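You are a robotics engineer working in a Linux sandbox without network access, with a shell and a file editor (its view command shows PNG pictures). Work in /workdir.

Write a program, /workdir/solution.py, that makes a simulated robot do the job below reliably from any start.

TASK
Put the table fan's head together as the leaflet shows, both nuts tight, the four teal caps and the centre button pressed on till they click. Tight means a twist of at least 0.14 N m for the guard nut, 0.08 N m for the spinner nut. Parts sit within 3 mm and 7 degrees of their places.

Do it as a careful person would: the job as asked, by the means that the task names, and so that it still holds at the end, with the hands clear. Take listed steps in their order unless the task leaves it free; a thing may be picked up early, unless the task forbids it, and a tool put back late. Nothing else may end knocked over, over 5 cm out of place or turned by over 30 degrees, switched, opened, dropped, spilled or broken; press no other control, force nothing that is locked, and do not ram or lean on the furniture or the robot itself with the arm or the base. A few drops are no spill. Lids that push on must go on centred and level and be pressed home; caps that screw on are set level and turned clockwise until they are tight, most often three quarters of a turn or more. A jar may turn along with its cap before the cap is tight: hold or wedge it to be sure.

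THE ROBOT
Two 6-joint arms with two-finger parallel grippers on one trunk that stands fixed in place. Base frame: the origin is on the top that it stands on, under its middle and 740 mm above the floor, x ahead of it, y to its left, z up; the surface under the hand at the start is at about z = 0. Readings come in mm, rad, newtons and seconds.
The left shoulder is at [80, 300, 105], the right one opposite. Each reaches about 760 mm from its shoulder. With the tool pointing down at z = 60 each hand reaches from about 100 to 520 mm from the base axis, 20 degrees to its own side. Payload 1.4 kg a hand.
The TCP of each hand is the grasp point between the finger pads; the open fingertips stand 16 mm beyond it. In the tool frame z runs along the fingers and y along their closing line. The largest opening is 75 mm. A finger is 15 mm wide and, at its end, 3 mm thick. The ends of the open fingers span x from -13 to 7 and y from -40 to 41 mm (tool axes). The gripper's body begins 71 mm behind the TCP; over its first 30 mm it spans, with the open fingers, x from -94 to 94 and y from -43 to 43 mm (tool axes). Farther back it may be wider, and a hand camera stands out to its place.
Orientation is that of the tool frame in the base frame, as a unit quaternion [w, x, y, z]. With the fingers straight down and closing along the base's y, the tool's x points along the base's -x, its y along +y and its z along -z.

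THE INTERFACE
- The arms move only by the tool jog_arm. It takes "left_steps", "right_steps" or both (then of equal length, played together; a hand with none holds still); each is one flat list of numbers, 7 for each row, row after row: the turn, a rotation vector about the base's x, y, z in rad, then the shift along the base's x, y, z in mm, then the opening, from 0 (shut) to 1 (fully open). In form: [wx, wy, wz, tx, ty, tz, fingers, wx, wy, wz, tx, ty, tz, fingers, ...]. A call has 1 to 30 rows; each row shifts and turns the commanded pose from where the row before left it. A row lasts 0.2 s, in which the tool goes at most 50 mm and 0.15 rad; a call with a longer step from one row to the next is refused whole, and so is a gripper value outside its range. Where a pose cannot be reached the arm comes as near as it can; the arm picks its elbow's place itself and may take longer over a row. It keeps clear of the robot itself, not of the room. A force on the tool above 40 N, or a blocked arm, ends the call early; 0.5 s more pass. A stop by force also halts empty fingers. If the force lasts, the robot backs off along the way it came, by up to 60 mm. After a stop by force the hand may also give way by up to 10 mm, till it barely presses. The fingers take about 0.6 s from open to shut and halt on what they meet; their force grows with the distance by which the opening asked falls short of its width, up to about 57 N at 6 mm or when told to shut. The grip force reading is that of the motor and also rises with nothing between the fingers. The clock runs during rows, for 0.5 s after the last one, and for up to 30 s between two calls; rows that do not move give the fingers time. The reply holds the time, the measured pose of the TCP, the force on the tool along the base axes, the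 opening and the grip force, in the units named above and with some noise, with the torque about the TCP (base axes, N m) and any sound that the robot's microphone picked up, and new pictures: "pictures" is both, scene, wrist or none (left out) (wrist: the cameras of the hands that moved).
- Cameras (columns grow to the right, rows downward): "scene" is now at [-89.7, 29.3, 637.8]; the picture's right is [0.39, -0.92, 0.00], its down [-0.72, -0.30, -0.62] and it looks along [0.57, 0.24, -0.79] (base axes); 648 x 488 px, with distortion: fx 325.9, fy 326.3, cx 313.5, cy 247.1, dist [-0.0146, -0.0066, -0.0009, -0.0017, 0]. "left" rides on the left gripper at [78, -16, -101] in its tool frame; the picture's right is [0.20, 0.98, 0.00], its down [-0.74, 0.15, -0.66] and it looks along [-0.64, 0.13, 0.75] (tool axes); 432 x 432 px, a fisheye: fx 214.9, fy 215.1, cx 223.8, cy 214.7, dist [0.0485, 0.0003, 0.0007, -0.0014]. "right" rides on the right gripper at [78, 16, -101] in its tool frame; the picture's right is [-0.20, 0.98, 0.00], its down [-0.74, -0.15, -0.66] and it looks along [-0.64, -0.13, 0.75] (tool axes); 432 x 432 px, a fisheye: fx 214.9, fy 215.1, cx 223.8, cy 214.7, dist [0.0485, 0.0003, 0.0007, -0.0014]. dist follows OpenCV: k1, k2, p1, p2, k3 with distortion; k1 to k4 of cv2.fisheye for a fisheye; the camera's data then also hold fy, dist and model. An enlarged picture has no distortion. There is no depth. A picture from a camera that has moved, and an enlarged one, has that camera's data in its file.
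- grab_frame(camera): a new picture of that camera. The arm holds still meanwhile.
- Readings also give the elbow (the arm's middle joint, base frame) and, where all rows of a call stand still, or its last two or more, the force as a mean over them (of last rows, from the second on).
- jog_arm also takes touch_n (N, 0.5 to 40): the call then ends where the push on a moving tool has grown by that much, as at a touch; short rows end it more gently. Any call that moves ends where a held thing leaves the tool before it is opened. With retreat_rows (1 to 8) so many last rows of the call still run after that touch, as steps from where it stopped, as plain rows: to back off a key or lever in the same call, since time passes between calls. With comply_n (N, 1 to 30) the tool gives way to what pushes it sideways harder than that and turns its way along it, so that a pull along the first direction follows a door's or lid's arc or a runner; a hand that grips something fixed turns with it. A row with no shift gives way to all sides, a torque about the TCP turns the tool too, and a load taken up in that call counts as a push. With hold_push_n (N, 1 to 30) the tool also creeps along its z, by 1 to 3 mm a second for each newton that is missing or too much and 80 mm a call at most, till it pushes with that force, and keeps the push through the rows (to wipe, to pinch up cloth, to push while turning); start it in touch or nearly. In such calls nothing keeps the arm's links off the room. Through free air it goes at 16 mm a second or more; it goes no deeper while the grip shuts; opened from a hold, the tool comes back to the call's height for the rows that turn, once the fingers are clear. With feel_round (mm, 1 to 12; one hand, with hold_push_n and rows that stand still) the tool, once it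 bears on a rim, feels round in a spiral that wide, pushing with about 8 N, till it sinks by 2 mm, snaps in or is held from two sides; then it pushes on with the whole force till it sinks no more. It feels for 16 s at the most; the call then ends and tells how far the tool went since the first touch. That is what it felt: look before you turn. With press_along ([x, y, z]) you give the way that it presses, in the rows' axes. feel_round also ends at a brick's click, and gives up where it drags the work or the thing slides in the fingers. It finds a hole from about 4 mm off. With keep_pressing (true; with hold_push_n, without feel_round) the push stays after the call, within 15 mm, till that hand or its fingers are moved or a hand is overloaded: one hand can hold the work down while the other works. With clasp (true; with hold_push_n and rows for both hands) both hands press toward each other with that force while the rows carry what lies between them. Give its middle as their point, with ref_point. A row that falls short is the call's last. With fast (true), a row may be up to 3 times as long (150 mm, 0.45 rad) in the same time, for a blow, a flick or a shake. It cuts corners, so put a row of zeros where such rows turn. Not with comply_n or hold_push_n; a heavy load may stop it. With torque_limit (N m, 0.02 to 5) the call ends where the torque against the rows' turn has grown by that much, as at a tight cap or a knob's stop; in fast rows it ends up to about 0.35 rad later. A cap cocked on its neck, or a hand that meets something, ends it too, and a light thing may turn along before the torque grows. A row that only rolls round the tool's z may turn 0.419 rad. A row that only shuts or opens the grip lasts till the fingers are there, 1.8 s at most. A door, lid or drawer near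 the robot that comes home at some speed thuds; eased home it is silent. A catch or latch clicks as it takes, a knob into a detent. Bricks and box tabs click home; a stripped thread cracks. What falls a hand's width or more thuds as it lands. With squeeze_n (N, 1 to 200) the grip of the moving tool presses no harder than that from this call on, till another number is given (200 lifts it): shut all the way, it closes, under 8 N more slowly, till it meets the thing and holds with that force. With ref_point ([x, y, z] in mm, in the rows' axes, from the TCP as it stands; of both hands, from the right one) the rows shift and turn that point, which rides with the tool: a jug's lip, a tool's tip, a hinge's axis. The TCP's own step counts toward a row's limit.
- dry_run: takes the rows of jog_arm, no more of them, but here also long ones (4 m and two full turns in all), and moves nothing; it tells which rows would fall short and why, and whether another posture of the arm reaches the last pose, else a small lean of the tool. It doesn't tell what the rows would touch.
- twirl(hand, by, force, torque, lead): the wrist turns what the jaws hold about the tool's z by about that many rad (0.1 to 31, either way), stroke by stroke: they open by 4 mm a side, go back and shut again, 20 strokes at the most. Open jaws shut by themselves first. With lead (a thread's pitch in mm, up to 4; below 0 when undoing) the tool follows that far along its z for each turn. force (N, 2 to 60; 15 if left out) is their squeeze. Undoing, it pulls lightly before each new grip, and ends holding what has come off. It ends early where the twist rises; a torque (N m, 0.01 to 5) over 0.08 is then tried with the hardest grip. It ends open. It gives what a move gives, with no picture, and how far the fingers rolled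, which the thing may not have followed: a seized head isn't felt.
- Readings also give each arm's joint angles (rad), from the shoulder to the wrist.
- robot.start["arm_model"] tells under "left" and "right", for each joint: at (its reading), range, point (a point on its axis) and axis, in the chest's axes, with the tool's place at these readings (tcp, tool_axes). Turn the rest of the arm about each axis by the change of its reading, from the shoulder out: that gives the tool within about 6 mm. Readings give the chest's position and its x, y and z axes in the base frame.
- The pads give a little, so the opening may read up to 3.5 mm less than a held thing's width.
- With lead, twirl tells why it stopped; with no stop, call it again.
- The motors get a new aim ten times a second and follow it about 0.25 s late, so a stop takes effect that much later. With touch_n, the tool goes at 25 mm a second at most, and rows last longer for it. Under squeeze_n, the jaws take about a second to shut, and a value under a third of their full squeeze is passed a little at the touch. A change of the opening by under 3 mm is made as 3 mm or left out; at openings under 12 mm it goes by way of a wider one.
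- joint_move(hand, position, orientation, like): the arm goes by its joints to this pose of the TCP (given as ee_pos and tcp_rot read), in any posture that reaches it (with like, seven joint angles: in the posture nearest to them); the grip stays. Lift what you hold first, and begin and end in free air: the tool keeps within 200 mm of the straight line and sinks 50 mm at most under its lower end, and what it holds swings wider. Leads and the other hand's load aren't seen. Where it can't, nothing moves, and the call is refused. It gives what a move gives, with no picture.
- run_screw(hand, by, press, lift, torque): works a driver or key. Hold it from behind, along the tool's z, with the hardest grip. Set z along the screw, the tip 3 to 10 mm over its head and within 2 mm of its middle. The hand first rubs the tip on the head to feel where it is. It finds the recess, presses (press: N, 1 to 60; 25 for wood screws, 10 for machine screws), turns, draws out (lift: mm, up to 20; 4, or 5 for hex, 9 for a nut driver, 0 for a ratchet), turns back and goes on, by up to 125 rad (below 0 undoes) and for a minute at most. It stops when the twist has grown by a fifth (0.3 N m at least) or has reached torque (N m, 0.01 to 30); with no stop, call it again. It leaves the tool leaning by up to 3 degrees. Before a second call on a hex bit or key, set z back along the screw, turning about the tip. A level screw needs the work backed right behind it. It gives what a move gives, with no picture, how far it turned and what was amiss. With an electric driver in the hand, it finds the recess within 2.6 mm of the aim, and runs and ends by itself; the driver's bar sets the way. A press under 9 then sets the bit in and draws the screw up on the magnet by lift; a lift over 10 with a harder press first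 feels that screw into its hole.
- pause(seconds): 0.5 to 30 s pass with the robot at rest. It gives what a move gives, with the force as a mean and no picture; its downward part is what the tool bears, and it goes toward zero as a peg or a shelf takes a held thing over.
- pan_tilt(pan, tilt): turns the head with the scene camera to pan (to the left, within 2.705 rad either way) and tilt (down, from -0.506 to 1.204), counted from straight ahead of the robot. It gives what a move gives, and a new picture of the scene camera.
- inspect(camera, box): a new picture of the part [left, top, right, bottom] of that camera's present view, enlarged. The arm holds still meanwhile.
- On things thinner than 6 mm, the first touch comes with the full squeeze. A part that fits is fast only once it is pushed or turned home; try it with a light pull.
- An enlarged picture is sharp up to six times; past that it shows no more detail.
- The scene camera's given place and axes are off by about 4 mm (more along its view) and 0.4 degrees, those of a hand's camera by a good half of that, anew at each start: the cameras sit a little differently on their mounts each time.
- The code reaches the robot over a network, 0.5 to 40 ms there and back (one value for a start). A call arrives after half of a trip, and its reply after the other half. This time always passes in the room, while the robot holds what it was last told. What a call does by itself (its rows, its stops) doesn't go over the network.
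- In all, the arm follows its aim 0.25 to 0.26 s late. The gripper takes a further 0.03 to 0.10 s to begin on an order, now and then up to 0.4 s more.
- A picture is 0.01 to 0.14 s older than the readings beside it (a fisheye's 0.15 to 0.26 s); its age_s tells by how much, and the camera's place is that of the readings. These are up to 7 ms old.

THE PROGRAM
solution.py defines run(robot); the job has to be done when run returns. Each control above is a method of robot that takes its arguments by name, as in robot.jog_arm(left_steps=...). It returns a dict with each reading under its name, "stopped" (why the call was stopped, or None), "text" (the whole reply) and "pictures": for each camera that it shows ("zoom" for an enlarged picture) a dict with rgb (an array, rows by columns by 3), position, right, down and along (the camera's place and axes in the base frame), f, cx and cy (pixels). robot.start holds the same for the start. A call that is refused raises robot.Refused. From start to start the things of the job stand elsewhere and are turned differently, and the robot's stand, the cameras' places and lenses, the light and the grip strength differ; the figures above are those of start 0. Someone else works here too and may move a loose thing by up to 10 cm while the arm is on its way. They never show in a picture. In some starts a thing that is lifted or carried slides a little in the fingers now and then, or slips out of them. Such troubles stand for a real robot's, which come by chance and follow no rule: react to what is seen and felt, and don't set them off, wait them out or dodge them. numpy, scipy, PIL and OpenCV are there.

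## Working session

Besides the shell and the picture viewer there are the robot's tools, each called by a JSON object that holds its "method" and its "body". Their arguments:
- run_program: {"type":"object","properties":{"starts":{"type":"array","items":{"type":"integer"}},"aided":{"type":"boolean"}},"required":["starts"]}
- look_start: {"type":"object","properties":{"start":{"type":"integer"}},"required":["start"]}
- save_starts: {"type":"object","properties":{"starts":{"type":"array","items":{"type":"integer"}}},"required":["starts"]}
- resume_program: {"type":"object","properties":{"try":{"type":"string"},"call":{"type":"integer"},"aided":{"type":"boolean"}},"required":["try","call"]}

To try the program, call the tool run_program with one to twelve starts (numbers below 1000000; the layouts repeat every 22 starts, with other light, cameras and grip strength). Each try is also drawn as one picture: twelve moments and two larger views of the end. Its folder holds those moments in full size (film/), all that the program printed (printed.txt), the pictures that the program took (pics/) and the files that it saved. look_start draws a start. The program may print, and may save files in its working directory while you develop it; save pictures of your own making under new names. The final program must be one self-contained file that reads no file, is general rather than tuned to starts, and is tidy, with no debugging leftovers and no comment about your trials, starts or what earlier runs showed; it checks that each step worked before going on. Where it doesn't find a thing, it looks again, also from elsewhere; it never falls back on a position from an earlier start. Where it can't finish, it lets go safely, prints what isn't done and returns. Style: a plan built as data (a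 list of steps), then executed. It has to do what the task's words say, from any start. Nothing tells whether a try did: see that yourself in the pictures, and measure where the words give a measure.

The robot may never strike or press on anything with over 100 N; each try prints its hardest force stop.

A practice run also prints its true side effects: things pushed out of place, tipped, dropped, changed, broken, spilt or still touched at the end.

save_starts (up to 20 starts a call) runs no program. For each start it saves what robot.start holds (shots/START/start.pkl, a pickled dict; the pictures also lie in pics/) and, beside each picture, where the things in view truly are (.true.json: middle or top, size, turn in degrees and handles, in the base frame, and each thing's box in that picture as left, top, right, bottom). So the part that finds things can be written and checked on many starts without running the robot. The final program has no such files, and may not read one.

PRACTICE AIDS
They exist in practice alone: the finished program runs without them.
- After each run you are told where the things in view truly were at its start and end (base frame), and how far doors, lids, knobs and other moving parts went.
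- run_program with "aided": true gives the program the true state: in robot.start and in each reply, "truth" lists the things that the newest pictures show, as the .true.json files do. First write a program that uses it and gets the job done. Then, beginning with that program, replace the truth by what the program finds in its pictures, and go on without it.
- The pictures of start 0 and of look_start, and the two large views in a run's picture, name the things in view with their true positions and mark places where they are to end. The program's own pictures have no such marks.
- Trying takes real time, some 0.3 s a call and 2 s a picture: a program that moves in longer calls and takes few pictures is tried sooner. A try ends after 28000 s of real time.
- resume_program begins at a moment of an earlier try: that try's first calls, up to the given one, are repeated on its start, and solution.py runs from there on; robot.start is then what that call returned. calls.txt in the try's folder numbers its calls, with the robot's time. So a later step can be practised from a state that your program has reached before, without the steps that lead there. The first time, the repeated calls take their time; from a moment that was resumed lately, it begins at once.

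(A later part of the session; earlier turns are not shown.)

```bash
cd /workdir; grep -v 'stops so far' runs/051_start67/log.txt | cut -c1-220 | tail -150
```

```text
[154]  miss [-0.33 -1.79 5.94 -0.29 0.13 -0.00]
[155]  held 0.76 [-0.00 -0.01 0.01 0.00 -0.02 0.06] 28.5
[156]  host 0.44 [0.83 -0.63 -0.15 -0.50 -0.30 -0.63]
[156]  miss [0.39 0.54 2.88 0.35 0.21 -0.00]
[157]  held 0.78 [0.03 0.01 -0.01 -0.00 -0.01 0.05] 28.5
[158]  host 0.46 [0.90 -0.22 -0.05 -0.44 -0.42 -0.44]
[158]  over [-0.40 0.17 21.67] yaw 43.7 t660 tip [503.04 104.33 131.93] az-24.3 lean33.6 w28.5 g37.9 F [-0.50 -0.80 -0.40] M [0.00 -0.01 0.01]
[158]  open t666 tip [503.41 104.43 110.39] az-24.2 lean33.6 w43.7 g0.0 F [0.60 -0.41 -0.04] M [-0.02 0.01 0.03]
[160]  host 0.42 [0.15 -0.24 0.09 0.07 -0.10 1.04]
[160]  on propeller 0.78 [-0.39 0.23 1.94] tilt 0.1 yaw 42.5
[162]  host 0.46 [-0.15 0.22 0.13 0.06 0.17 0.51]
[162]  on propeller 0.80 [-0.69 0.40 0.36] tilt 0.1 yaw 42.4
[162] == start the spinner nut call 509 t669 wall1513 cpu63
[162] way merit 36.0 [-22.40 37.00] elbow 2.61 [299.79 201.22 14.66]
[164]  lying spinner nut 0.82 288 [300.72 201.99 10.99] [0.93 0.77 -0.68 -0.06 0.03 0.34]
[166]  lying spinner nut 0.81 408 [300.60 202.00 11.10] [-0.12 0.01 0.11 -0.14 0.27 -0.48]
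[166]  down t682 tip [300.59 202.02 14.09] az-22.1 lean37.2 w38.6 g0.0 F [-0.30 -0.70 0.10] M [-0.04 0.00 0.02]
[166]  shut t683 tip [299.92 202.01 13.98] az-22.1 lean37.0 w24.2 g26.2 F [-0.23 0.07 -0.11] M [0.02 -0.01 -0.04]
[167]  held 0.74 [-0.42 0.17 0.03 -0.17 0.15 0.14] 24.2
[167] bring [21.10 37.10] [0.53 0.57 1.09 1.02 2.06 0.80]
[168]  held 0.77 [0.07 0.00 -0.08 -0.09 0.13 -0.16] 24.2
[169]  host 0.48 [0.20 0.08 0.04 -0.01 -0.06 0.32]
[169]  miss [-0.58 0.20 9.32 0.04 0.21 0.00]
[170]  held 0.78 [0.02 0.01 0.00 0.02 -0.02 -0.17] 24.2
[171]  host 0.57 [-0.05 0.78 0.33 -0.06 0.02 0.08]
[171]  miss [-1.16 -0.55 3.80 0.03 -0.06 0.00]
[172]  held 0.77 [-0.07 0.02 -2.26 -0.02 0.13 -1.48] 24.2
[173]  host 0.50 [0.85 1.14 0.07 0.01 -0.14 0.07]
[173]  miss [-0.05 -0.00 -1.90 -0.02 0.36 0.00]
[174]  held 0.75 [-0.17 -0.08 0.10 -0.05 -0.48 -0.31] 24.2
[175]  host 0.50 [0.30 0.32 -0.02 0.10 -0.03 0.09]
[175]  miss [-0.31 1.27 6.82 -0.03 -0.69 -0.00]
[176]  held 0.77 [0.02 0.00 -0.01 -0.01 -0.01 -0.25] 24.2
[177]  host 0.51 [0.51 0.75 -0.30 0.03 0.08 0.05]
[177]  miss [-0.21 -0.39 2.97 0.03 -0.17 -0.00]
[178]  held 0.75 [-0.01 -0.08 -0.01 -0.46 -0.35 -0.49] 24.2
[179]  host 0.48 [0.35 0.53 -0.23 0.12 -0.00 0.02]
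[179]  over [-0.43 -0.20 6.58] yaw 23.4 t727 tip [505.69 102.48 129.46] az21.0 lean36.5 w24.2 g28.0 F [0.30 0.30 1.40] M [-0.08 0.05 0.03]
[179]  started t733 tip [505.50 101.83 128.44] az-79.4 lean36.1 w24.2 g28.5 F [-0.33 0.36 2.71] M [-0.05 0.13 0.03]
[179]  pulled t736 tip [505.19 100.41 129.52] az-79.1 lean36.3 w24.2 g28.0 F [-0.92 0.62 -1.26] M [-0.04 0.03 0.03]
[179]  open t738 tip [505.30 100.31 129.42] az-79.3 lean36.3 w39.4 g0.1 F [-1.15 0.26 -0.31] M [-0.02 0.01 0.02]
[179] == tighten the spinner nut call 568 t739 wall1670 cpu69
[181]  host 0.44 [0.13 0.03 0.12 0.17 -0.07 -0.11]
[181]  on spinner nut 0.73 [0.05 0.36 5.86] tilt 0.4 yaw -3.1
[181]  stroke 0 t756 tip [505.28 104.31 129.26] az-79.5 lean36.8 w25.0 g14.9 F [-2.29 0.56 -0.06] M [0.01 -0.08 0.00]
[181]  stroke 1 t765 tip [505.60 104.80 127.27] az-79.6 lean36.9 w25.0 g15.5 F [-2.17 0.29 0.19] M [-0.01 -0.11 0.02]
[181]  stroke 2 t774 tip [505.35 104.66 126.85] az-79.7 lean36.7 w24.6 g14.1 F [-0.93 0.29 0.08] M [0.03 -0.13 -0.03]
[181]  stroke 3 t783 tip [505.55 104.96 124.04] az-79.3 lean36.8 w24.6 g15.0 F [-1.10 0.24 -0.13] M [-0.01 0.00 0.01]
[183]  host 0.46 [0.33 0.15 0.26 0.13 -0.06 -0.04]
[183]  on spinner nut 0.71 [0.06 0.17 4.68] tilt 0.4 yaw 17.1
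[183]  stroke 4 t795 tip [505.22 105.34 125.67] az-79.6 lean36.7 w25.4 g8.8 F [-1.25 0.07 -0.16] M [0.00 0.05 0.05]
[183]  stroke 5 t804 tip [505.29 104.09 125.13] az-79.5 lean36.7 w25.0 g15.1 F [-1.02 0.34 0.13] M [-0.07 0.08 -0.04]
[183]  stroke 6 t814 tip [505.32 104.74 125.57] az-79.7 lean36.7 w24.6 g15.9 F [-1.64 0.52 -0.18] M [-0.02 -0.01 -0.02]
[183]  stroke 7 t823 tip [505.42 104.44 125.76] az-79.7 lean36.7 w25.0 g13.7 F [-1.58 0.22 -0.22] M [0.04 -0.16 0.01]
[185]  host 0.43 [0.27 0.23 0.04 0.19 -0.01 -0.02]
[185]  on spinner nut 0.74 [-0.27 -0.04 3.76] tilt 0.3 yaw 1.1
[185]  stroke 8 t834 tip [505.41 105.50 123.46] az-79.6 lean36.6 w25.4 g8.9 F [-1.29 -0.02 -0.18] M [-0.01 0.07 0.02]
[185]  stroke 9 t843 tip [505.64 103.82 122.53] az-79.8 lean36.6 w25.0 g13.7 F [-1.54 -0.37 -0.13] M [0.02 0.01 0.01]
[185]  stroke 10 t853 tip [505.26 104.29 124.53] az-79.1 lean37.1 w24.6 g14.1 F [-0.84 -0.03 0.03] M [0.01 0.11 0.05]
[185]  stroke 11 t862 tip [505.48 104.04 122.93] az-79.4 lean36.9 w25.0 g14.7 F [-1.12 0.38 -0.45] M [-0.01 0.09 -0.02]
[187]  host 0.45 [0.30 0.35 -0.02 0.17 -0.07 0.10]
[187]  on spinner nut 0.74 [-0.31 -0.05 2.44] tilt 0.3 yaw -13.4
[187]  stroke 12 t873 tip [505.58 105.09 121.93] az-79.6 lean36.8 w25.0 g15.0 F [-1.55 -0.16 0.06] M [0.00 -0.06 0.03]
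[187]  stroke 13 t882 tip [505.49 104.66 122.94] az-79.4 lean36.9 w24.6 g14.9 F [-0.31 -0.22 0.29] M [0.04 0.04 0.03]
[187]  stroke 14 t891 tip [505.43 104.50 122.82] az-79.6 lean36.8 w25.0 g8.7 F [-1.00 0.18 0.06] M [0.03 0.10 0.04]
[187]  stroke 15 t900 tip [505.60 103.72 123.22] az-79.5 lean37.0 w25.0 g15.8 F [-2.12 0.30 0.36] M [0.04 -0.13 0.04]
[189]  host 0.46 [0.03 0.23 -0.31 0.09 -0.07 -0.04]
[189]  on spinner nut 0.71 [-0.27 -0.19 1.30] tilt 0.4 yaw 9.5
[189]  stroke 16 t911 tip [505.06 105.49 121.64] az-79.4 lean36.8 w25.0 g15.0 F [-1.30 0.22 -0.09] M [0.02 0.03 0.01]
[189]  stroke 17 t921 tip [505.32 104.75 121.43] az-79.6 lean36.5 w24.6 g14.5 F [-1.77 0.02 -0.06] M [-0.01 0.00 0.01]
[189]    >> ['stopped in row 12 (left hand): the torque grew by the amount asked; the commanded pose is now the measured one']
[189]  stroke 18 t930 tip [505.22 103.51 120.51] az-37.5 lean37.3 w25.0 g6.7 F [1.40 0.60 1.80] M [0.04 0.00 -0.07]
[191]  host 0.54 [-0.04 0.07 -0.30 0.16 -0.10 0.09]
[191]  on spinner nut 0.75 [1.15 0.10 0.20] tilt 0.1 yaw -10.4
[191]   twist 4 2.4 [0.04 0.07 0.26] 24.6 [502.65 103.22 121.39]
[191]   twist 8 6.3 [-0.08 0.07 0.20] 24.6 [502.89 103.16 121.23]
[191]   twist 12 10.5 [-0.21 -0.11 0.14] 24.2 [503.13 103.13 121.18]
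[191]   twist 16 14.0 [-0.07 0.03 0.38] 24.2 [503.66 103.25 121.25]
[191] == put the front guard on call 640 t944 wall2103 cpu74
[191] way merit 35.2 [-30.88 33.00] elbow 2.48 [164.29 112.72 48.64]
[193]  lying front guard 0.68 343 [165.20 112.53 10.81] [0.92 -0.19 -0.32 -0.62 0.16 -0.01]
[195]  lying front guard 0.68 479 [165.58 112.60 10.55] [0.38 0.08 -0.27 -0.52 0.14 0.05]
[195]  down t958 tip [165.84 112.52 47.81] az-31.1 lean33.0 w58.1 g0.0 F [-0.30 -0.30 0.00] M [0.01 0.01 0.00]
[195]  shut t960 tip [166.03 112.72 48.20] az-31.2 lean33.0 w42.9 g34.5 F [-0.21 0.07 -0.02] M [-0.02 -0.02 -0.02]
[196]  held 0.67 [0.01 0.11 -0.09 -0.42 0.28 -0.12] 42.9
[196] bring [-26.08 33.04] [0.42 0.49 1.12 0.93 1.56 -0.02]
[197]  held 0.60 [-0.10 0.01 -0.08 0.14 0.15 0.02] 42.9
[198]  host 0.68 [0.08 -0.17 0.07 0.11 0.15 -1.50]
[198]  miss [-2.25 0.44 4.51 -0.00 0.89 1.37]
[199]  held 0.60 [0.03 0.06 0.03 0.09 -0.06 0.06] 42.9
[200]  host 0.66 [0.23 0.08 0.06 -0.06 0.24 -0.77]
[200]  miss [-1.33 -0.47 4.61 0.01 -0.18 -0.18]
[201]  held 0.61 [-0.05 -0.02 0.01 -0.02 0.06 -0.04] 42.9
[202]  host 0.66 [0.19 0.11 -0.18 0.02 0.26 -0.42]
[202]  miss [-0.23 -0.33 4.64 -0.28 -0.06 0.14]
[203]  held 0.59 [-0.12 -0.06 0.04 0.09 0.05 0.02] 42.9
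[204]  host 0.67 [-0.09 0.09 -0.07 -0.05 0.21 -0.28]
[204]  miss [0.21 -0.04 3.17 0.07 0.11 0.04]
[205]  held 0.57 [0.27 0.17 -0.20 0.09 -0.08 -0.16] 42.9
[206]  host 0.65 [0.38 0.09 0.22 0.11 -0.07 0.03]
[206]  over [0.57 0.20 8.55] yaw -0.3 t988 tip [507.05 102.54 153.71] az-27.7 lean32.8 w42.9 g34.4 F [1.00 0.60 0.00] M [0.00 -0.02 0.00]
[206]  open t994 tip [506.47 101.41 147.34] az-27.6 lean34.0 w57.7 g0.1 F [-0.17 0.03 -0.51] M [-0.01 0.02 -0.01]
[208]  host 0.49 [-0.45 -0.33 -0.31 0.16 0.19 -0.11]
[208]  on front guard 0.62 [-0.01 0.20 0.07] tilt 0.4 yaw -0.1
[208] == press cap 1 on call 685 t995 wall2201 cpu83
[208] way merit 15.1 [-29.99 47.00] elbow 2.48 [365.84 123.52 20.97]
[209]  lying cap 0.95 157 [366.84 123.88 11.32] [0.99 0.36 -0.25 -0.14 -0.24 0.35]
[210]  lying cap 0.97 194 [366.64 123.79 11.36] [-0.19 -0.09 0.04 -0.10 -0.29 -0.61]
[210]  down t1013 tip [366.88 123.69 20.37] az-29.9 lean46.8 w25.7 g0.0 F [0.50 0.20 -0.20] M [-0.01 0.01 0.00]
[210]  shut t1014 tip [366.54 123.95 18.78] az-30.0 lean46.7 w13.7 g20.9 F [-0.02 -0.24 0.11] M [-0.01 0.01 0.01]
[211]  held 0.94 [0.91 -0.16 0.94 -0.56 -0.50 -0.15] 13.7
[211] bring [10.11 46.02] [0.60 0.81 0.79 0.89 2.10 0.61]
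[212]  held 0.90 [-0.06 0.09 -0.02 0.14 0.17 -0.44] 13.7
[213]  host 0.55 [0.80 1.11 -0.36 -0.23 0.23 0.10]
[213]  miss [-1.34 -3.04 11.07 -0.01 -0.48 0.00]
[214]  held 0.88 [0.01 -0.05 -0.00 -0.07 -0.05 -0.25] 13.7
[215]  host 0.48 [0.57 0.70 -0.12 -0.22 0.22 0.13]
[215]  miss [-0.42 0.17 2.02 -0.28 0.10 0.00]
[216]  held 0.89 [0.05 0.00 -0.01 -0.03 -0.01 -0.12] 13.7
[217]  host 0.45 [-0.47 0.18 -0.37 -0.09 0.33 0.31]
[217]  over [-0.16 -0.28 3.05] yaw 38.4 t1043 tip [567.65 36.69 118.95] az9.5 lean45.4 w13.7 g21.3 F [1.44 -0.91 0.67] M [0.00 -0.03 0.01]
[217]  push 7.0 t1050 tip [566.86 36.06 114.10] az9.2 lean45.1 w13.7 g21.2 F [1.30 -0.84 7.90] M [0.04 -0.06 -0.03]
[217]  push 9.0 t1052 tip [566.81 36.24 112.49] az9.3 lean45.0 w13.7 g21.1 F [-0.23 0.39 9.11] M [0.03 -0.06 0.01]
[217]  push 11.0 t1053 tip [566.54 36.40 111.21] az9.2 lean45.1 w13.7 g21.1 F [0.56 -0.70 12.95] M [0.13 -0.09 0.02]
[217]  push 13.0 t1055 tip [566.70 36.68 110.12] az9.0 lean45.4 w13.7 g20.9 F [0.58 -0.79 14.82] M [0.13 -0.04 0.05]
[218]  anew 0.91 [-1.68 -2.07 6.80]
[219]  anew 0.91 [0.33 1.05 11.17]
[219]  anew [-0.07 0.28 14.71] t1084 tip [569.28 38.63 125.72] az9.5 lean45.7 w0.0 g14.9 F [-0.21 0.06 -0.13] M [-0.02 0.00 0.02]
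[219]  push 7.0 t1087 tip [566.37 40.82 122.67] az9.7 lean45.2 w0.0 g14.6 F [-0.30 0.18 6.73] M [0.02 -0.05 0.00]
[219]  push 9.0 t1089 tip [566.59 40.75 120.65] az9.7 lean45.4 w0.0 g14.8 F [-0.88 0.51 8.67] M [0.00 -0.04 0.02]
[219]  push 11.0 t1091 tip [566.35 41.27 119.15] az9.7 lean45.3 w0.0 g14.9 F [-0.49 0.39 11.18] M [0.03 -0.08 0.03]
[219]  push 13.0 t1093 tip [565.29 43.23 114.08] az9.9 lean45.0 w0.0 g14.6 F [-0.13 0.91 13.41] M [0.09 0.06 0.01]
[219]  push 15.0 t1095 tip [566.05 43.71 112.76] az9.8 lean45.3 w0.0 g14.9 F [0.16 -0.06 15.72] M [0.12 0.06 0.07]
[219]  push 17.0 t1096 tip [565.53 43.53 110.36] az9.7 lean45.3 w0.0 g14.5 F [0.54 -0.04 18.39] M [0.09 0.07 0.07]
[219] !! press cap 1 on: the cap does not click
[219] == press cap 1 on call 751 t1103 wall2448 cpu100
[220] spot cap 0.51 [565.77 48.20 11.00]
[221]  fallen cap ['0:0.00', '25:0.43', '48:0.19', '60:0.45', '90:0.08', '126:0.70', '135:0.34', '180:0.00'] 37 [567.51 43.53 22.64]
[222] !! press cap 1 on: no way to turn the cap over
[222] == press cap 1 on call 760 t1110 wall2456 cpu102
[222] !! press cap 1 on: no way to turn the cap over
[222] == press cap 1 on call 764 t1117 wall2460 cpu103
[222] !! press cap 1 on: no way to turn the cap over
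[222] == press cap 1 on call 769 t1122 wall2464 cpu104
[222] !! press cap 1 on: no way to turn the cap over
[222] == press cap 1 on call 773 t1127 wall2470 cpu105
[222] !! press cap 1 on: no way to turn the cap over
[222] == take the hand clear call 777 t1132 wall2474 cpu106
[223] !! Not done: press cap 1 on; press cap 2 on; press cap 3 on; press cap 4 on; press the centre button on
[223] == end wall2477 cpu106
```

```bash
cd /workdir/dev; cat j_fit.py n_plan.py
```

```text
# ---------------------------------------------------------------- fitting parts

HOST = np.array([1.5, 1.5, 1.5, 0.01, 0.01, 0.02])
ALL_ROUND = np.vstack([np.eye(3), -np.eye(3), [(x, y, z) for x in (-0.7, 0.7) for y in (-0.7, 0.7) for z in (-0.7, 0.7)]])
STROKE, PITCH = 56 * DEG, 1.0


def is_astray(seat, there, most):
    """Whether a part with this pose in the seat's frame lies over most mm beside it, or is turned off it."""
    return math.hypot(*there[:2, 3]) > most or seat.keyed and abs(wrap(yaw_of(there), 90 * DEG)) > 4.5 * DEG


class Fitter(Handler):
    """Sets parts on their seats, screws them tight and presses them home."""

    def seen_seat(self, seat, close):
        """The seat's pose as it shows from here, in a picture of its host and in the close one."""
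        host, mesh, screens = seat.host, seat.host.kind.mesh, self.screens(seat.host)
        fit, view = self.sight(host, 3, HOST)
        for far in (1, 2):
            if view is not None and (far == 1 or fit.quality < 0.4):
                fits = [refine([view], mesh, shifted(host.at, 2.5 * far * way), host.at, far * HOST, screens, (8, 6, 4, 3, 2)) for way in ALL_ROUND]
                fit = max(fit, *fits, key=lambda found: found.quality)
        if fit.quality < 0.33:
            say(' host lost', f'{fit.quality:.2f}')
            return seat.at
        fit = refine([view, close or view], mesh, fit.at, host.at, HOST, screens, (14, 8, 5, 3, 2))
        say(' host', f'{fit.quality:.2f}', gap(fit.at, host.at) * K6)
        host.local = host.local @ upright((0, 0, 0), 0.5 * yaw_of(inverse(host.at) @ fit.at))
        return fit.at @ seat.local

    def shown_on(self, seat):
        """Where the held part shows in the seat's frame."""
        return inverse(self.seen_seat(seat, self.check_hold())) @ self.held.at

    def line_up(self, seat, angle, gate, within):
        """Brings the held part, turned by the angle, by sight to just over a gate; gives its pose on the seat."""
        for tries_left in range(4, -1, -1):
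            home = self.seen_seat(seat, self.check_hold()) @ upright((0, 0, 0), angle)
            if not seat.keyed:
                home = home @ upright((0, 0, 0), yaw_of(inverse(home) @ self.held.at))
            miss = gap(self.held.at, home @ pose(gate * UP))
            say(' miss', miss * K6)
            off, height = math.hypot(*miss[:2]), miss[2]
            if math.hypot(*miss[3:5]) > 6 * DEG:
                raise Trouble(f"the {self.held.kind.name} has slid in the fingers")
            if not tries_left or off < within * (1.8 - tries_left / 5) and 0 < height < 4.5 and np.linalg.norm(miss[3:]) < 1.5 * DEG:
                return home
            height = 5.0 if off > within + 1.5 or height < 0.5 else min(max(height - 1.5, 2.2), 3.0)
            self.hand.settle(home @ pose((gate + height) * UP) @ inverse(self.in_hand), 0.7 * within, 1.5, 5)

    def feel(self, seat, home, depth):
        """Slides the held part to and fro across its place on the seat, till it sinks by about the depth."""
        hand, drift, top = self.hand, np.zeros(3), self.hand.at[2, 3]
        level = (inverse(home) @ hand.at @ self.in_hand)[2, 3]
        for count in range(10):
            aside = (2.2 + 0.2 * count) * heading(2.7 * count)
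            part = shifted(home @ upright((level - 0.5) * UP, seat.keyed * 2.5 * DEG * math.sin(1.9 * count)), drift + aside)
            hand.follow([part @ inverse(self.in_hand)], 1.0, [0.7 * seat.push], after=0)
            off = (hand.at @ self.in_hand - home)[:3, 3]
            say('  feel', off, 'aside', aside[:2], 'drift', drift[:2], f'yaw {yaw_of(inverse(home) @ hand.at @ self.in_hand) / DEG:.1f}', hand.force)
            if hand.at[2, 3] < top - 0.7 * depth:
                break
            drift[:2] -= 0.3 * off[:2]

    def let_down(self, seat, home, gate, floor):
        """Lets the held part down through a gate as far as the floor; tells whether it then shows below the gate."""
        hand, depth = self.hand, min(3.5, gate - floor)

        def tool(height):
            return home @ pose(height * UP) @ inverse(self.in_hand)

        hand.sink(tool(gate - depth), seat.push)
        for tries_left in range(3, -1, -1):
            there = self.shown_on(seat)
            state(self, f' over {there[:3, 3]} yaw {wrap(yaw_of(there), 90 * DEG) / DEG:.1f}')
            home = self.held.at @ inverse(there) @ upright((0, 0, 0), yaw_of(there) - seat.keyed * wrap(yaw_of(there), 90 * DEG))
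            if is_astray(seat, there, 5.0) or there[2, 3] >= gate - depth / 2 and not tries_left:
                hand.ease()
                hand.settle(tool(gate + 6), 2.0, 1.5)
                return False
            if there[2, 3] < gate - depth / 2:
                break
            self.feel(seat, home, depth)
        if there[2, 3] > floor + 4:
            hand.glide(tool(floor + 3), 4.0)
        if there[2, 3] > floor + 1 and floor == seat.rest:
            hand.sink(tool(floor), seat.push)
        return True

    def set_on(self, part, seat):
        """Takes the part and lets it down on its seat; it stays in the fingers."""
        if self.held is part and (seat.failures % 2 == 0 or not self.set_ways(part, self.in_hand, seat)):
            self.move_aside(part, seat)
        seat.failures += 1
        if self.held is not part:
            self.take(part, seat)
        angle = self.bring(seat)
        for (gate, within), floor in zip(seat.gates, [below + 3 for below, _ in seat.gates[1:]] + [seat.rest]):
            if not any(self.let_down(seat, self.line_up(seat, angle, gate, within), gate, floor) for _ in range(2)):
                raise Trouble(f"the {part.kind.name} does not go on")

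    def seen_on(self, part, seat):
        """Where the part, with the fingers off it, shows in its seat's frame; None if it does not show."""
        kind = part.kind
        fit, view = self.sight(part, 4, HELD, [part.at] if kind.radius > 30 else turned(part.at, kind, 3))
        if fit.quality < 0.8 * LOOKS[kind].trusted:
            say(' on', kind.name, 'lost', f'{fit.quality:.2f}')
            return None
        there = inverse(self.seen_seat(seat, view)) @ fit.at
        say(' on', kind.name, f'{fit.quality:.2f}', there[:3, 3], f'tilt {tilt_of(there) / DEG:.1f} yaw {yaw_of(there) / DEG:.1f}')
        return there

    def confirm(self, part, seat):
        """Checks by sight that the part, just let go of, sits on its seat."""
        for _ in range(3):
            there = self.seen_on(part, seat)
            if there is not None and not is_astray(seat, there, 2.5) and there[2, 3] < 1.8 and tilt_of(there) < 4 * DEG:
                break
            self.rise(12)
        else:
            if there is not None:
                part.at = seat.at @ there
                raise Trouble(f"the {part.kind.name} does not sit right")
            there = inverse(seat.at) @ part.at
        seat.receive(part, 0.0, yaw_of(there))

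    def slip_on(self, part, seat):
        """Puts on a part that lies on its seat by its weight."""
        self.set_on(part, seat)
        self.hand.ease()
        self.release()
        self.confirm(part, seat)

    def close_cage(self, front, seat):
        """Puts the front guard on; from then on both guards are one thing to the camera."""
        self.slip_on(front, seat)
        self.parts.remove(front)
        seat.host.kind = CAGE

    def arc(self, tool_at, end):
        """The tool's poses, given by their azimuth, from here to the end azimuth or as far as the arm gets."""
        poses, joints, start = [], self.hand.joints, stance_of(self.hand.at)[0]
        for azimuth in np.linspace(start, end, 1 + math.ceil(abs(end - start) / 0.135 + 1e-6))[1:]:
            joints = self.arm.solve(tool_at(azimuth), joints, 0.03)
            if joints is not None:
                poses.append(tool_at(azimuth))
            elif poses:
                break
            else:
                joints = self.hand.joints
        return poses

    def start_thread(self, nut, seat):
        """Sets the nut on its thread, turns it, and checks that it then holds against a light pull."""
        hand, bearing = self.hand, self.arm.bearing(seat.at[:3, 3])
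        if self.held is not nut or np.linalg.norm(carry(inverse(seat.at), (hand.at @ self.in_hand)[:3, 3] - seat.rest * UP)) > 4:
            self.set_on(nut, seat)
        first, axis = hand.at, pose(nut.place)
        poses = [first] + self.arc(lambda azimuth: axis @ upright((0, 0, 0), azimuth - stance_of(first)[0]) @ inverse(axis) @ first, bearing - STROKE)
        hand.follow(poses, 12.0, [3.0] * len(poses))
        hand.rest()
        state(self, ' started')
        hand.ease()
        low = hand.at
        hand.follow([low], 10.0, [-1.3], after=2)
        hand.rest()
        state(self, ' pulled')
        caught = hand.at[2, 3] - low[2, 3] < 3
        if not caught and self.shown_on(seat)[2, 3] > seat.rest + 2:
            hand.glide(shifted(low, 12 * UP), 4.0)
            raise Trouble(f"the {nut.kind.name} does not catch its thread")
        hand.follow([low])
        self.release()
        seat.receive(nut, seat.rest)

    def screw(self, nut, seat, twist):
        """Runs the nut down its thread, stroke by stroke, and tightens it with the twist (N m)."""
        hand, bearing, grip = self.hand, self.arm.bearing(nut.place), GRIPS[nut.kind]
        height, stiff, hand.opening = (inverse(seat.at) @ nut.at)[2, 3], False, grip.opening

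        def tool_at(azimuth):
            return gripping(seat.at[:3, 3] + (height + 3.5) * UP - 2.5 * heading(azimuth), azimuth, grip.lean)

        azimuth = np.clip(stance_of(hand.at)[0], bearing - 40 * DEG, bearing + 40 * DEG)
        self.travel(shifted(tool_at(azimuth), 16 * UP))
        hand.settle(tool_at(azimuth), 1.5, 2.0)
        for stroke in range(50):
            hand.opening = grip.opening
            hand.follow(self.arc(tool_at, bearing + (0.5 if stiff else 1) * STROKE), 30.0, before=1)
            if stiff or stroke % 4 == 0:
                hand.rest()
                hand.trim(0.5)
                there = self.seen_on(nut, seat)
                height = height if there is None else max(there[2, 3], 0.0)
            if stiff and height < 1.3:
                if self.tighten(tool_at, twist):
                    hand.set_fingers(grip.opening)
                    self.rise(22)
                    seat.receive(nut)
                    return
                stiff = False
            else:
                hand.opening = 0.0
                hand.follow(self.arc(tool_at, bearing - STROKE), 30.0, before=1, after=2, squeeze_n=14, torque_limit=0.6 * twist)
                state(self, f' stroke {stroke}')
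                stiff, height = bool(hand.stopped), max(0.0, height - PITCH * STROKE / math.pi)
            seat.receive(nut, height)
        raise Trouble(f"the {nut.kind.name} does not get tight")

    def tighten(self, tool_at, twist):
        """Turns on in small steps till the twist is felt, as the mean of three of them; tells whether it was."""
        hand, felt, azimuth = self.hand, [0.0, 0.0], stance_of(self.hand.at)[0]
        hand.settle(tool_at(azimuth), 1.0, 1.2)
        hand.set_fingers(0, squeeze_n=45)
        width = hand.width
        for step in range(1, 16):
            hand.follow([tool_at(azimuth - step * 4 * DEG)], 10.0, [0.7], after=2)
            felt.append(hand.moment[2])
            say('  twist', step * 4, f'{(azimuth - stance_of(hand.at)[0]) / DEG:.1f}', hand.moment, hand.width, hand.tip)
            if np.mean(felt[-3:]) > twist or hand.width < width - 1.5:
                break
        hand.ease()
        return np.mean(felt[-3:]) > twist

    def push_home(self, most):
        """Pushes the held part straight down, harder and harder up to most (N), till it clicks; tells whether it did."""
        hand, start = self.hand, self.hand.at
        with contextlib.suppress(Trouble):
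            for push in np.arange(7, most, 2.0):
                if not hand.has_clicked():
                    hand.follow([shifted(start, (hand.at[2, 3] - start[2, 3] - 0.5) * UP)], 6.0, [push], after=3)
                    state(self, f' push {push}')
        hand.follow([start], 10.0)
        hand.ease()
        return hand.has_clicked()

    def grip_anew(self, part, height):
        """Opens the fingers a little round a part that sits on its seat, and takes it again at that height."""
        hand, stance = self.hand, stance_of(self.hand.at)
        part.at = hand.at @ self.in_hand
        hand.set_fingers(GRIPS[part.kind].width + 3.5)
        for _ in range(2):
            fit, _ = self.sight(part, 3, HELD)
            part.at = fit.at if fit.quality > 0.3 else part.at
            say(' anew', f'{fit.quality:.2f}', carry(inverse(part.at), hand.tip))
            hand.settle(gripping(carry(part.at, height * UP), *stance), 0.8, 0.5)
        hand.set_fingers(0, squeeze_n=40)
        self.in_hand = inverse(hand.at) @ part.at
        state(self, f' anew {carry(inverse(part.at), hand.tip)}')

    def snap_on(self, part, seat, most, higher_grips):
        """Sets the part on and pushes it till it clicks; where a finger may bear on the guard first, it is gripped higher."""
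        self.hand.sounds.clear()
        self.set_on(part, seat)
        clicked = self.push_home(most)
        for height in higher_grips:
            if not clicked and self.has_hold():
                self.grip_anew(part, height)
                clicked = self.push_home(most)
        if not clicked:
            self.hand.glide(shifted(self.hand.at, seat.rise * UP), 3.0)
            raise Trouble(f"the {part.kind.name} does not click")
        self.release()
        seat.receive(part)

    def snap_cap_on(self, seat, most):
        """Presses on that one of the loose caps which is the handiest for the pin."""
        if seat.part is None:
            caps = [cap for cap in self.all_of(CAP) if cap.host is None]
            seat.part = best_first(((self.ways_to_take(cap, seat) or [(-99, None)])[0][0], cap) for cap in caps)[0][1]
        self.snap_on(seat.part, seat, most, (11.3, 12.0, 12.5))

    def recover(self):
        """Brings things into a known state after a step has gone wrong."""
        hand, part = self.hand, self.held
        hand.rest()
        self.hand.ease()
        if part is not None and not self.has_hold():
            part.at, self.held = pose(np.r_[(hand.at @ self.in_hand)[:2, 3], BOARD]), None
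            part.fallen = part.kind.radius < 30
            hand.set_fingers(GRIPS[part.kind].opening)
            self.rise(30)
            self.search(part)
        elif part is None:
            hand.set_fingers(hand.width + 10)
            self.rise(22)

    def withdraw(self):
        """Puts down what is still held and takes the hand clear of the fan."""
        if self.has_hold():
            self.move_aside(self.held)
        next(self.charts(LOOKOUTS[-1:] + LOOKOUTS), None)


# ---------------------------------------------------------------- the job

GUARD_NUT_TWIST, SPINNER_NUT_TWIST = 0.33, 0.21
QUARTERS = (0, 90, 180, 270)


def preparation(fitter):
    return [
        ("find the housing", fitter.find_housing),
        ("learn the arm's errors", fitter.calibrate),
        ("find the parts", fitter.survey),
        ("clear the way for the guards", fitter.clear_the_way),
    ]


def assembly(fitter):
    """The leaflet's steps, each as its name, its action and that action's arguments."""
    housing = fitter.housing
    rear, guard_nut, spacer, propeller, spinner, front, button = (
        fitter.all_of(kind)[0] for kind in (REAR_GUARD, GUARD_NUT, SPACER, PROPELLER, SPINNER_NUT, FRONT_GUARD, BUTTON))
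    collar = Seat(housing, 65 * UP, [(50, 3.0), (12, 0.6)], rest=6.0, swing=45)
    shaft_end = Seat(housing, 107 * UP, [(8, 0.6)], rest=6.4, swing=45)
    return [
        ("put the rear guard on", fitter.slip_on, rear,
         Seat(housing, REAR_GUARD_FOOT * UP, [(53, 2.5), (15, 1.2), (2.5, 0.4)], push=1.0, turns=QUARTERS)),
        ("start the guard nut", fitter.start_thread, guard_nut, collar),
        ("tighten the guard nut", fitter.screw, guard_nut, collar, GUARD_NUT_TWIST),
        ("put the spacer on", fitter.slip_on, spacer, Seat(housing, 77 * UP, [(38, 0.6)])),
        ("put the propeller on", fitter.slip_on, propeller, Seat(housing, 87 * UP, [(28, 0.6)])),
        ("start the spinner nut", fitter.start_thread, spinner, shaft_end),
        ("tighten the spinner nut", fitter.screw, spinner, shaft_end, SPINNER_NUT_TWIST),
        ("put the front guard on", fitter.close_cage, front, Seat(rear, FRONT_GUARD_FOOT * UP, [(14, 0.6)], push=1.5, turns=QUARTERS)),
        *[(f"press cap {number} on", fitter.snap_cap_on, Seat(rear, PIN_PLACES[pin] + 37 * UP, [(11, 0.6)], rest=1.4), 18)
          for number, pin in enumerate((3, 0, 2, 1), 1)],
        ("press the centre button on", fitter.snap_on, button, Seat(rear, (FRONT_GUARD_FOOT + 36.6) * UP, [(5.4, 0.6)], rest=1.4),
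         22, (10.0, 10.6)),
    ]


def execute(fitter, steps, tries=6):
    """Does the steps in their order, each one again where it goes wrong; gives the names of those that are not done."""
    for number, (name, action, *arguments) in enumerate(steps):
        for attempt in range(tries):
            try:
                begin(fitter, name)
                if attempt:
                    fitter.recover()
                action(*arguments)
                break
            except (Trouble, fitter.robot.Refused) as trouble:
                print(f"{name}: {trouble}")
        else:
            return [step[0] for step in steps[number:]]
    return []


def run(robot):
    fitter = Fitter(robot)
    undone = execute(fitter, preparation(fitter))
    undone = undone + ["put the head together"] if undone else execute(fitter, assembly(fitter))
    undone += execute(fitter, [("take the hand clear", fitter.withdraw)])
    print("Not done: " + "; ".join(undone) if undone else "The fan's head is put together.")
```

```bash
cd /workdir/dev; cat i_grip.py
```

```text
# ---------------------------------------------------------------- taking parts and putting them down

HELD = (1.5, 1.5, 1.5, 0.04, 0.04, 0.04)
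SLID = (5, 5, 5, 0.2, 0.2, 0.2)
LEANS = np.array([0, 8, 16, 22, 26, 30, 33, 37, 41, 45, 47, 49, 52, 55, 56.3, 57.5, 59, 61]) * DEG
OVERTURNED, TUMBLE_LEANS = 55 * DEG, np.array([-34, -22, 0, 22, 37, 48]) * DEG


class Grip:
    """Where the fingertips take a part (one of the points, in its frame), how wide it is there, and the best and the
    greatest lean at which it can be fitted.

    The fingers open by so much beyond that width to take the part, and to let go of it.
    """

    def __init__(self, points, width, lean, squeeze, spare=(14.0, 14.0), most=90):
        self.points, self.width, self.squeeze = np.array(points, float), width, squeeze
        self.lean, self.most = lean * DEG, most * DEG
        self.opening, self.parting = width + np.array(spare)


GRIPS = {
    REAR_GUARD: Grip([at + 36.7 * UP for at in PIN_PLACES], 6, 41, 200, (22, 22)),
    GUARD_NUT: Grip([(0, 0, 3.5)], 39, 30, 30),
    SPACER: Grip([(0, 0, 3)], 15, 30, 25),
    PROPELLER: Grip([(0, 0, 13), (0, 0, 15), (0, 0, 17)], 30, 33, 40),
    SPINNER_NUT: Grip([(0, 0, 3)], 25, 37, 30),
    FRONT_GUARD: Grip([(0, 0, 37.5)], 44, 33, 40),
    CAP: Grip([(0, 0, 9.4)], 15, 33, 25, (11, 6), 49),
    BUTTON: Grip([(0, 0, 9)], 34, 33, 35),
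}


class Seat:
    """Where a part belongs on its host.

    On its way down the part passes gates (height over the seat, how closely it must be lined up there) with the push (N);
    it lies by itself at the height rest. turns are the angles at which it fits, if not at all; swing is how the hand
    had best be turned there.
    """

    def __init__(self, host, place, gates, rest=0.0, push=2.0, turns=(), swing=0.0):
        self.host, self.local, self.gates, self.rest, self.push = host, pose(place), gates, rest, push
        self.turns, self.swing, self.rise = np.array(turns) * DEG, swing * DEG, gates[0][0] + 8
        self.keyed, self.part, self.failures = bool(turns), None, 0

    @property
    def at(self):
        return self.host.at @ self.local

    def receive(self, part, height=0.0, angle=0.0):
        """From now on the part counts as sitting here, that high and turned by about the angle."""
        part.host, part.local = self.host, self.local @ upright(height * UP, angle - self.keyed * wrap(angle, 90 * DEG))


def spot_seat(at, turns=()):
    """A seat on the bare board."""
    return Seat(Part(None, at), (0, 0, 0), [(6, 2.0)], turns=turns)


def awkwardness(at):
    """How far a part that is let go of in this pose is from standing upright; on its side it is half way there."""
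    return np.interp(tilt_of(at) / DEG, (0, 30, 55, 90, 135, 180), (0, 20, 150, 80, 250, 170))


class Handler(Finder):
    """Takes parts and carries them."""

    def merit(self, tool, rise, points, rings, least=3.0, best_swing=0.0, margin=0.03):
        """How well the tool can stand here and rise; None if it cannot."""
        merit = 0.0
        for height in (rise, 0):
            joints = self.arm.solve(shifted(tool, height * UP), self.arm.home, margin)
            if joints is None:
                return None
            merit += np.interp(self.arm.room(joints), (-0.25, 0.03, 0.25), (-12, 0, 3))
        there, rings = carry(tool, points), rings[rings[:, 5] > carry(tool, TIP)[2] - 1]
        low = there[np.linalg.norm(there - carry(tool, TIP), axis=1) > 60, 2].min() - BOARD
        room = min(low, *(clearance(there + height * UP, rings, 12) for height in (0, 15, 30, 50, 75)))
        swing = wrap(stance_of(tool)[0] - self.arm.bearing(tool[:3, 3]))
        merit += 0.4 * (clearance(there, SHOULDER, 30) - 30)
        return merit + room - (4.5 if best_swing else 1.5) * abs(swing - best_swing) if room > least else None

    def set_ways(self, part, in_hand, seat):
        """The tool's poses that put a part on its seat, the best first, each with its merit; one in the hand needs less to spare."""
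        turns, ease = seat.turns, float(self.held is part)
        if not seat.keyed:
            turns = self.arm.bearing(seat.at[:3, 3]) - stance_of(seat.at @ inverse(in_hand))[0] + np.arange(-75, 76, 7.5) * DEG
        rings = rings_of(self.others(part))
        points, rings = self.bulk.points(GRIPS[part.kind].parting), rings[rings[:, 5] > seat.at[2, 3] + 2]
        ways = []
        for tool in (seat.at @ upright((0, 0, 0), angle) @ inverse(in_hand) for angle in turns):
            merit = self.merit(shifted(tool, seat.rest * UP), seat.rise - seat.rest, points, rings, -1.8 - 2 * ease, seat.swing, -0.1 - 0.1 * ease)
            view = clearance(np.linspace(carry(tool, TIP), (tool @ self.hand.mount)[:3, 3], 30)[4:], rings, 4.0)
            if merit is not None and view > -4.5 - 3 * ease:
                ways.append((merit + 1.5 * (view - 4), tool))
        return best_first(ways)

    def grips(self, part, rings, leans=LEANS):
        """The tool's poses that take a part, the best first, each with its merit."""
        grip, ways = GRIPS[part.kind], []
        points = self.bulk.points(grip.opening)
        for point, higher in zip(carry(part.at, grip.points), grip.points[:, 2] - grip.points[0, 2]):
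            if part.tipped:
                azimuths = math.atan2(part.at[1, 2], part.at[0, 2]) + np.array([0, math.pi])
            else:
                azimuths = self.arm.bearing(point) + np.arange(-75, 76, 15) * DEG
            for tool in (gripping(point, azimuth, lean) for azimuth in azimuths for lean in leans):
                merit = self.merit(tool, 8, points, rings, margin=-0.17)
                if merit is not None:
                    lean = stance_of(inverse(part.at) @ tool)[1]
                    ways.append((merit - (0.3 * abs(lean - grip.lean) + 3 * max(0, lean - grip.most)) / DEG - 1.5 * higher, tool))
        return best_first(ways)

    def ways_to_take(self, part, seat):
        """The tool's poses that take the part so that it can be put on the seat, the best first, each with its merit."""
        ways, onward = [], {}
        for merit, tool in self.grips(part, rings_of(self.others(part))):
            in_part = inverse(part.at) @ tool
            key = len(onward) if seat.keyed else (round(stance_of(in_part)[1] / DEG), round(carry(in_part, TIP)[2]))
            if key not in onward:
                onward[key] = self.set_ways(part, inverse(in_part), seat)
            ways += [(merit + further, tool) for further, _ in onward[key][:1]]
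        return best_first(ways)

    def first_allowed(self, ways):
        """The best of the ways to take a part that the robot agrees to, or None."""
        for merit, tool in ways[:30]:
            low = self.arm.nearest(tool, self.arm.home)[0]
            high = self.raised(tool, low, 100)
            if high is not None and self.allowed([self.hand.here(), high, low]):
                say('way', f'merit {merit:.1f}', np.array(stance_of(tool)) / DEG, f'elbow {low[2]:.2f}', carry(tool, TIP))
                return tool
        return None

    def reach_for(self, part, tool):
        """Lowers the open fingers round the part by sight; tells whether it was where the tool's pose takes it."""
        hand, planned, tip = self.hand, part.at, carry(tool, TIP)
        point = min(GRIPS[part.kind].points, key=lambda point: np.linalg.norm(carry(planned, point) - tip))
        hand.opening = GRIPS[part.kind].opening
        self.travel(self.arm.true_pose(self.raised(tool, self.arm.nearest(tool, self.arm.home)[0], tip[2] + 32)))
        for reach, rise in ((12, 15), (4, 0)):
            if not self.sight_lying(part, reach):
                self.rise(20)
                self.search(part)
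                return False
            move = carry(part.at, point) - carry(planned, point)
            goal = shifted(tool, move + rise * UP)
            if np.linalg.norm(move) > 8 or tilt_of(inverse(planned) @ part.at) > 15 * DEG or self.arm.nearest(goal, hand.joints)[1] > 0.1 + rise / 5:
                return False
            hand.settle(goal, *((2.0, 3.0) if rise else (0.7, 1.0)))
        return True

    def pick_up(self, part, tool):
        """Grips the part with the tool in that pose and lifts it; tells whether it did."""
        hand, grip = self.hand, GRIPS[part.kind]
        if not self.reach_for(part, tool):
            return False
        state(self, ' down')
        hand.set_fingers(0, squeeze_n=grip.squeeze)
        state(self, ' shut')
        if abs(hand.width - grip.width + 1) > 3:
            hand.set_fingers(grip.opening)
            self.rise(22)
            return False
        if part.kind is SPACER and not part.fallen and part.place[2] > BOARD + PEG_SHOULDER / 2 and not self.all_of(PEG):
            self.parts.append(Part(PEG, pose(np.r_[part.place[:2], BOARD])))
        self.held, self.in_hand, self.came_from, part.fallen = part, inverse(hand.at) @ part.at, part.at, False
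        self.check_grip()
        hand.glide(shifted(hand.at, 15 * UP), 6.0)
        self.check_hold()
        return True

    def take(self, part, seat):
        """Takes the part and lifts it; where no grip suits the seat, the part is first put in a handier place or pose."""
        for _ in range(8):
            if tilt_of(part.at) > OVERTURNED:
                self.tumble(part)
            elif (tool := self.first_allowed(self.ways_to_take(part, seat))) is not None:
                if self.pick_up(part, tool):
                    return
            elif seat.host.kind is not None:
                self.move_aside(part, seat)
            else:
                break
        raise Trouble(f"no way to take the {part.kind.name}")

    def has_hold(self):
        return self.held is not None and self.hand.width > 0.55 * GRIPS[self.held.kind].width - 1.5

    def check_grip(self):
        if not self.has_hold():
            raise Trouble(f"the {self.held.kind.name} is not between the fingers")

    def check_hold(self):
        """Finds how the held part sits in the fingers; gives the picture in which that showed."""
        part, hand = self.held, self.hand
        self.check_grip()
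        part.at = hand.at @ self.in_hand
        fit, view = self.sight(part, 3, HELD)
        if fit.quality < LOOKS[part.kind].trusted:
            guesses = [hand.at @ pose(TIP, turn([0, angle * DEG, 0])) @ pose(-TIP) @ self.in_hand for angle in (0, -7, 7, -15, 15, -25, 25)]
            fit, view = max((fit, view), self.sight(part, 10, SLID, guesses), key=lambda found: found[0].quality)
        say(' held', f'{fit.quality:.2f}', gap(fit.at, part.at) * K6, hand.width)
        if fit.quality > 0.3:
            part.at, self.in_hand = fit.at, inverse(hand.at) @ fit.at
        return view

    def bring(self, seat):
        """Carries the held part to above its seat; gives the angle at which it is to go on."""
        for _, tool in self.set_ways(self.held, self.in_hand, seat)[:5]:
            above = shifted(tool, seat.rise * UP)
            if self.allowed([self.hand.here(), self.arm.nearest(above, self.arm.home)[0], self.arm.nearest(tool, self.arm.home)[0]]):
                say('bring', np.array(stance_of(tool)) / DEG, self.arm.nearest(tool, self.arm.home)[0])
                self.travel(above)
                return yaw_of(inverse(seat.at) @ tool @ self.in_hand)
        raise Trouble(f"no way to set the {self.held.kind.name}")

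    def release(self):
        """Opens the fingers and lifts them off."""
        part, hand = self.held, self.hand
        part.at, self.held = hand.at @ self.in_hand, None
        hand.set_fingers(GRIPS[part.kind].parting)
        state(self, ' open')
        self.rise(22)

    def is_handy(self, part, others):
        """Whether the part can be taken well from where it lies, even with the guards on."""
        cage = Part(CAGE, pose(REAR_GUARD_FOOT * UP), self.housing)
        if np.linalg.norm((part.place - cage.place)[:2]) < CAGE.radius + part.kind.radius + 3:
            return False
        ways = self.grips(part, rings_of(others + [cage]), LEANS[4:10])
        return bool(ways) and ways[0][0] > 7

    def suits(self, part, spot, seat):
        """Whether the part can be put on the spot, and taken from there well, also for the seat if one is given."""
        if not (self.set_ways(part, self.in_hand, spot) if self.held is part else self.ways_to_take(part, spot)):
            return False
        lying, part.at = part.at, spot.at
        handy = part.kind.radius > 60 or self.is_handy(part, self.others(part)) and (seat is None or self.ways_to_take(part, seat))
        part.at = lying
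        return bool(handy)

    def bare_places(self, part):
        """Places on the bare board with room for the part, the nearest and the roomiest first."""
        radius = part.kind.radius
        bare = band_mean(self.bare.astype(np.float32), 0, min(radius, 40) + 12) > 0.97
        distance = np.linalg.norm(GRID - self.arm.pivots[0, :2], axis=-1)
        places = GRID[bare & (distance > 270) & (distance < 600)][::7]
        room = np.min([np.linalg.norm(places - other.place[:2], axis=1) - radius - (115 if other is self.housing else other.kind.radius)
                       for other in self.others(part)], 0)
        cost = np.linalg.norm(places - (self.came_from if self.held is part else part.at)[:2, 3], axis=1) - 6 * np.minimum(room, 32)
        tried = []
        for place in places[room > 12][np.argsort(cost[room > 12])]:
            if len(tried) < 25 and all(np.linalg.norm(place - before) > 25 + 2 * len(tried) for before in tried):
                tried.append(place)
                yield np.r_[place, BOARD]

    def free_spot(self, part, seat):
        """A seat on the bare board that suits the part: for a big one, the place that it came from."""
        if part.kind.radius > 60 and self.held is part:
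            return spot_seat(upright(np.r_[self.came_from[:2, 3], BOARD], yaw_of(self.came_from)), (0,))
        for place in self.bare_places(part):
            if self.suits(part, spot := spot_seat(pose(place)), seat):
                return spot
        raise Trouble(f"no room on the board for the {part.kind.name}")

    def lay_down(self, tool):
        """Lowers the held part onto the board, with the tool in that pose, and lets go of it."""
        part, hand = self.held, self.hand
        hand.settle(shifted(tool, 4 * UP), 2.0, 1.5)
        tool[:2, 3] = hand.at[:2, 3]
        hand.follow([tool, tool], 3.0, [0, 0.7])
        state(self, ' put')
        self.release()
        if not self.sight_lying(part, 8):
            part.fallen = part.kind.radius < 30
            self.search(part)

    def move_aside(self, part, seat=None):
        spot = self.free_spot(part, seat)
        say('aside', part.kind.name, part.place, spot.at[:3, 3])
        if self.held is not part:
            self.take(part, spot)
        angle = self.bring(spot)
        self.check_hold()
        self.lay_down(spot.at @ upright((0, 0, 0), angle) @ inverse(self.in_hand))

    def turning_place(self, part, points, rings):
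        """A bare place for the part, and an azimuth at which the hand can lean far both ways there."""
        for most, place in itertools.product(TUMBLE_LEANS[:-3:-1], (*self.bare_places(part), np.r_[part.ball[0][:2], BOARD])):
            ways = []
            for azimuth in self.arm.bearing(place) + np.arange(-90, 91, 15) * DEG:
                merits = [self.merit(gripping(place + 7 * UP, azimuth, lean, PAD), 35, points, rings) for lean in (TUMBLE_LEANS[0], most)]
                ways.append((None if None in merits else sum(merits), azimuth))
            if best_first(ways) and self.is_handy(Part(part.kind, pose(place)), self.others(part)):
                return place, best_first(ways)[0][1]
        raise Trouble(f"no room on the board to turn the {part.kind.name} over")

    def tumble(self, part):
        """Takes a part that has fallen over and lays it down again, turned toward upright by up to a quarter turn."""
        points, rings = self.bulk.points(GRIPS[part.kind].opening), rings_of(self.others(part))
        place, facing = self.turning_place(part, points, rings)
        azimuths = math.atan2(part.at[1, 2], part.at[0, 2]) + np.arange(0, 360, 15 if abs(part.at[2, 2]) > 0.985 else 180) * DEG
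        ways = []
        for tool in (gripping(part.ball[0], azimuth, lean, PAD) for azimuth in azimuths for lean in TUMBLE_LEANS):
            if (merit := self.merit(tool, 8, points, rings, margin=-0.17)) is not None:
                ways.append((merit - min(awkwardness(pose(rot=leaning(0, lean)) @ inverse(tool) @ part.at) for lean in TUMBLE_LEANS), tool))
        tool = self.first_allowed(best_first(ways))
        if tool is None:
            raise Trouble(f"no way to turn the {part.kind.name} over")
        if self.pick_up(part, tool):
            ends = [lying(part.kind, place, leaning(facing, lean * DEG) @ self.in_hand[:3, :3]) for lean in range(-34, 58, 2)]
            for tool in (at @ inverse(self.in_hand) for at in sorted(ends, key=awkwardness)):
                if self.merit(tool, 14, points, rings) is not None:
                    say('tumble', place, np.array(stance_of(tool)) / DEG, tilt_of(tool @ self.in_hand) / DEG)
                    self.travel(shifted(tool, 14 * UP))
                    part.fallen = True
                    return self.lay_down(tool)
            raise Trouble(f"no way to lay the {part.kind.name} down")

    def clear_the_way(self):
        """Moves those parts aside that the guards would put out of reach."""
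        for part in list(self.parts):
            near = np.linalg.norm((part.place - self.housing.place)[:2]) < 160
            if near and part.kind in (GUARD_NUT, SPINNER_NUT, SPACER, CAP, BUTTON) and not self.is_handy(part, [self.housing]):
                self.move_aside(part)
```

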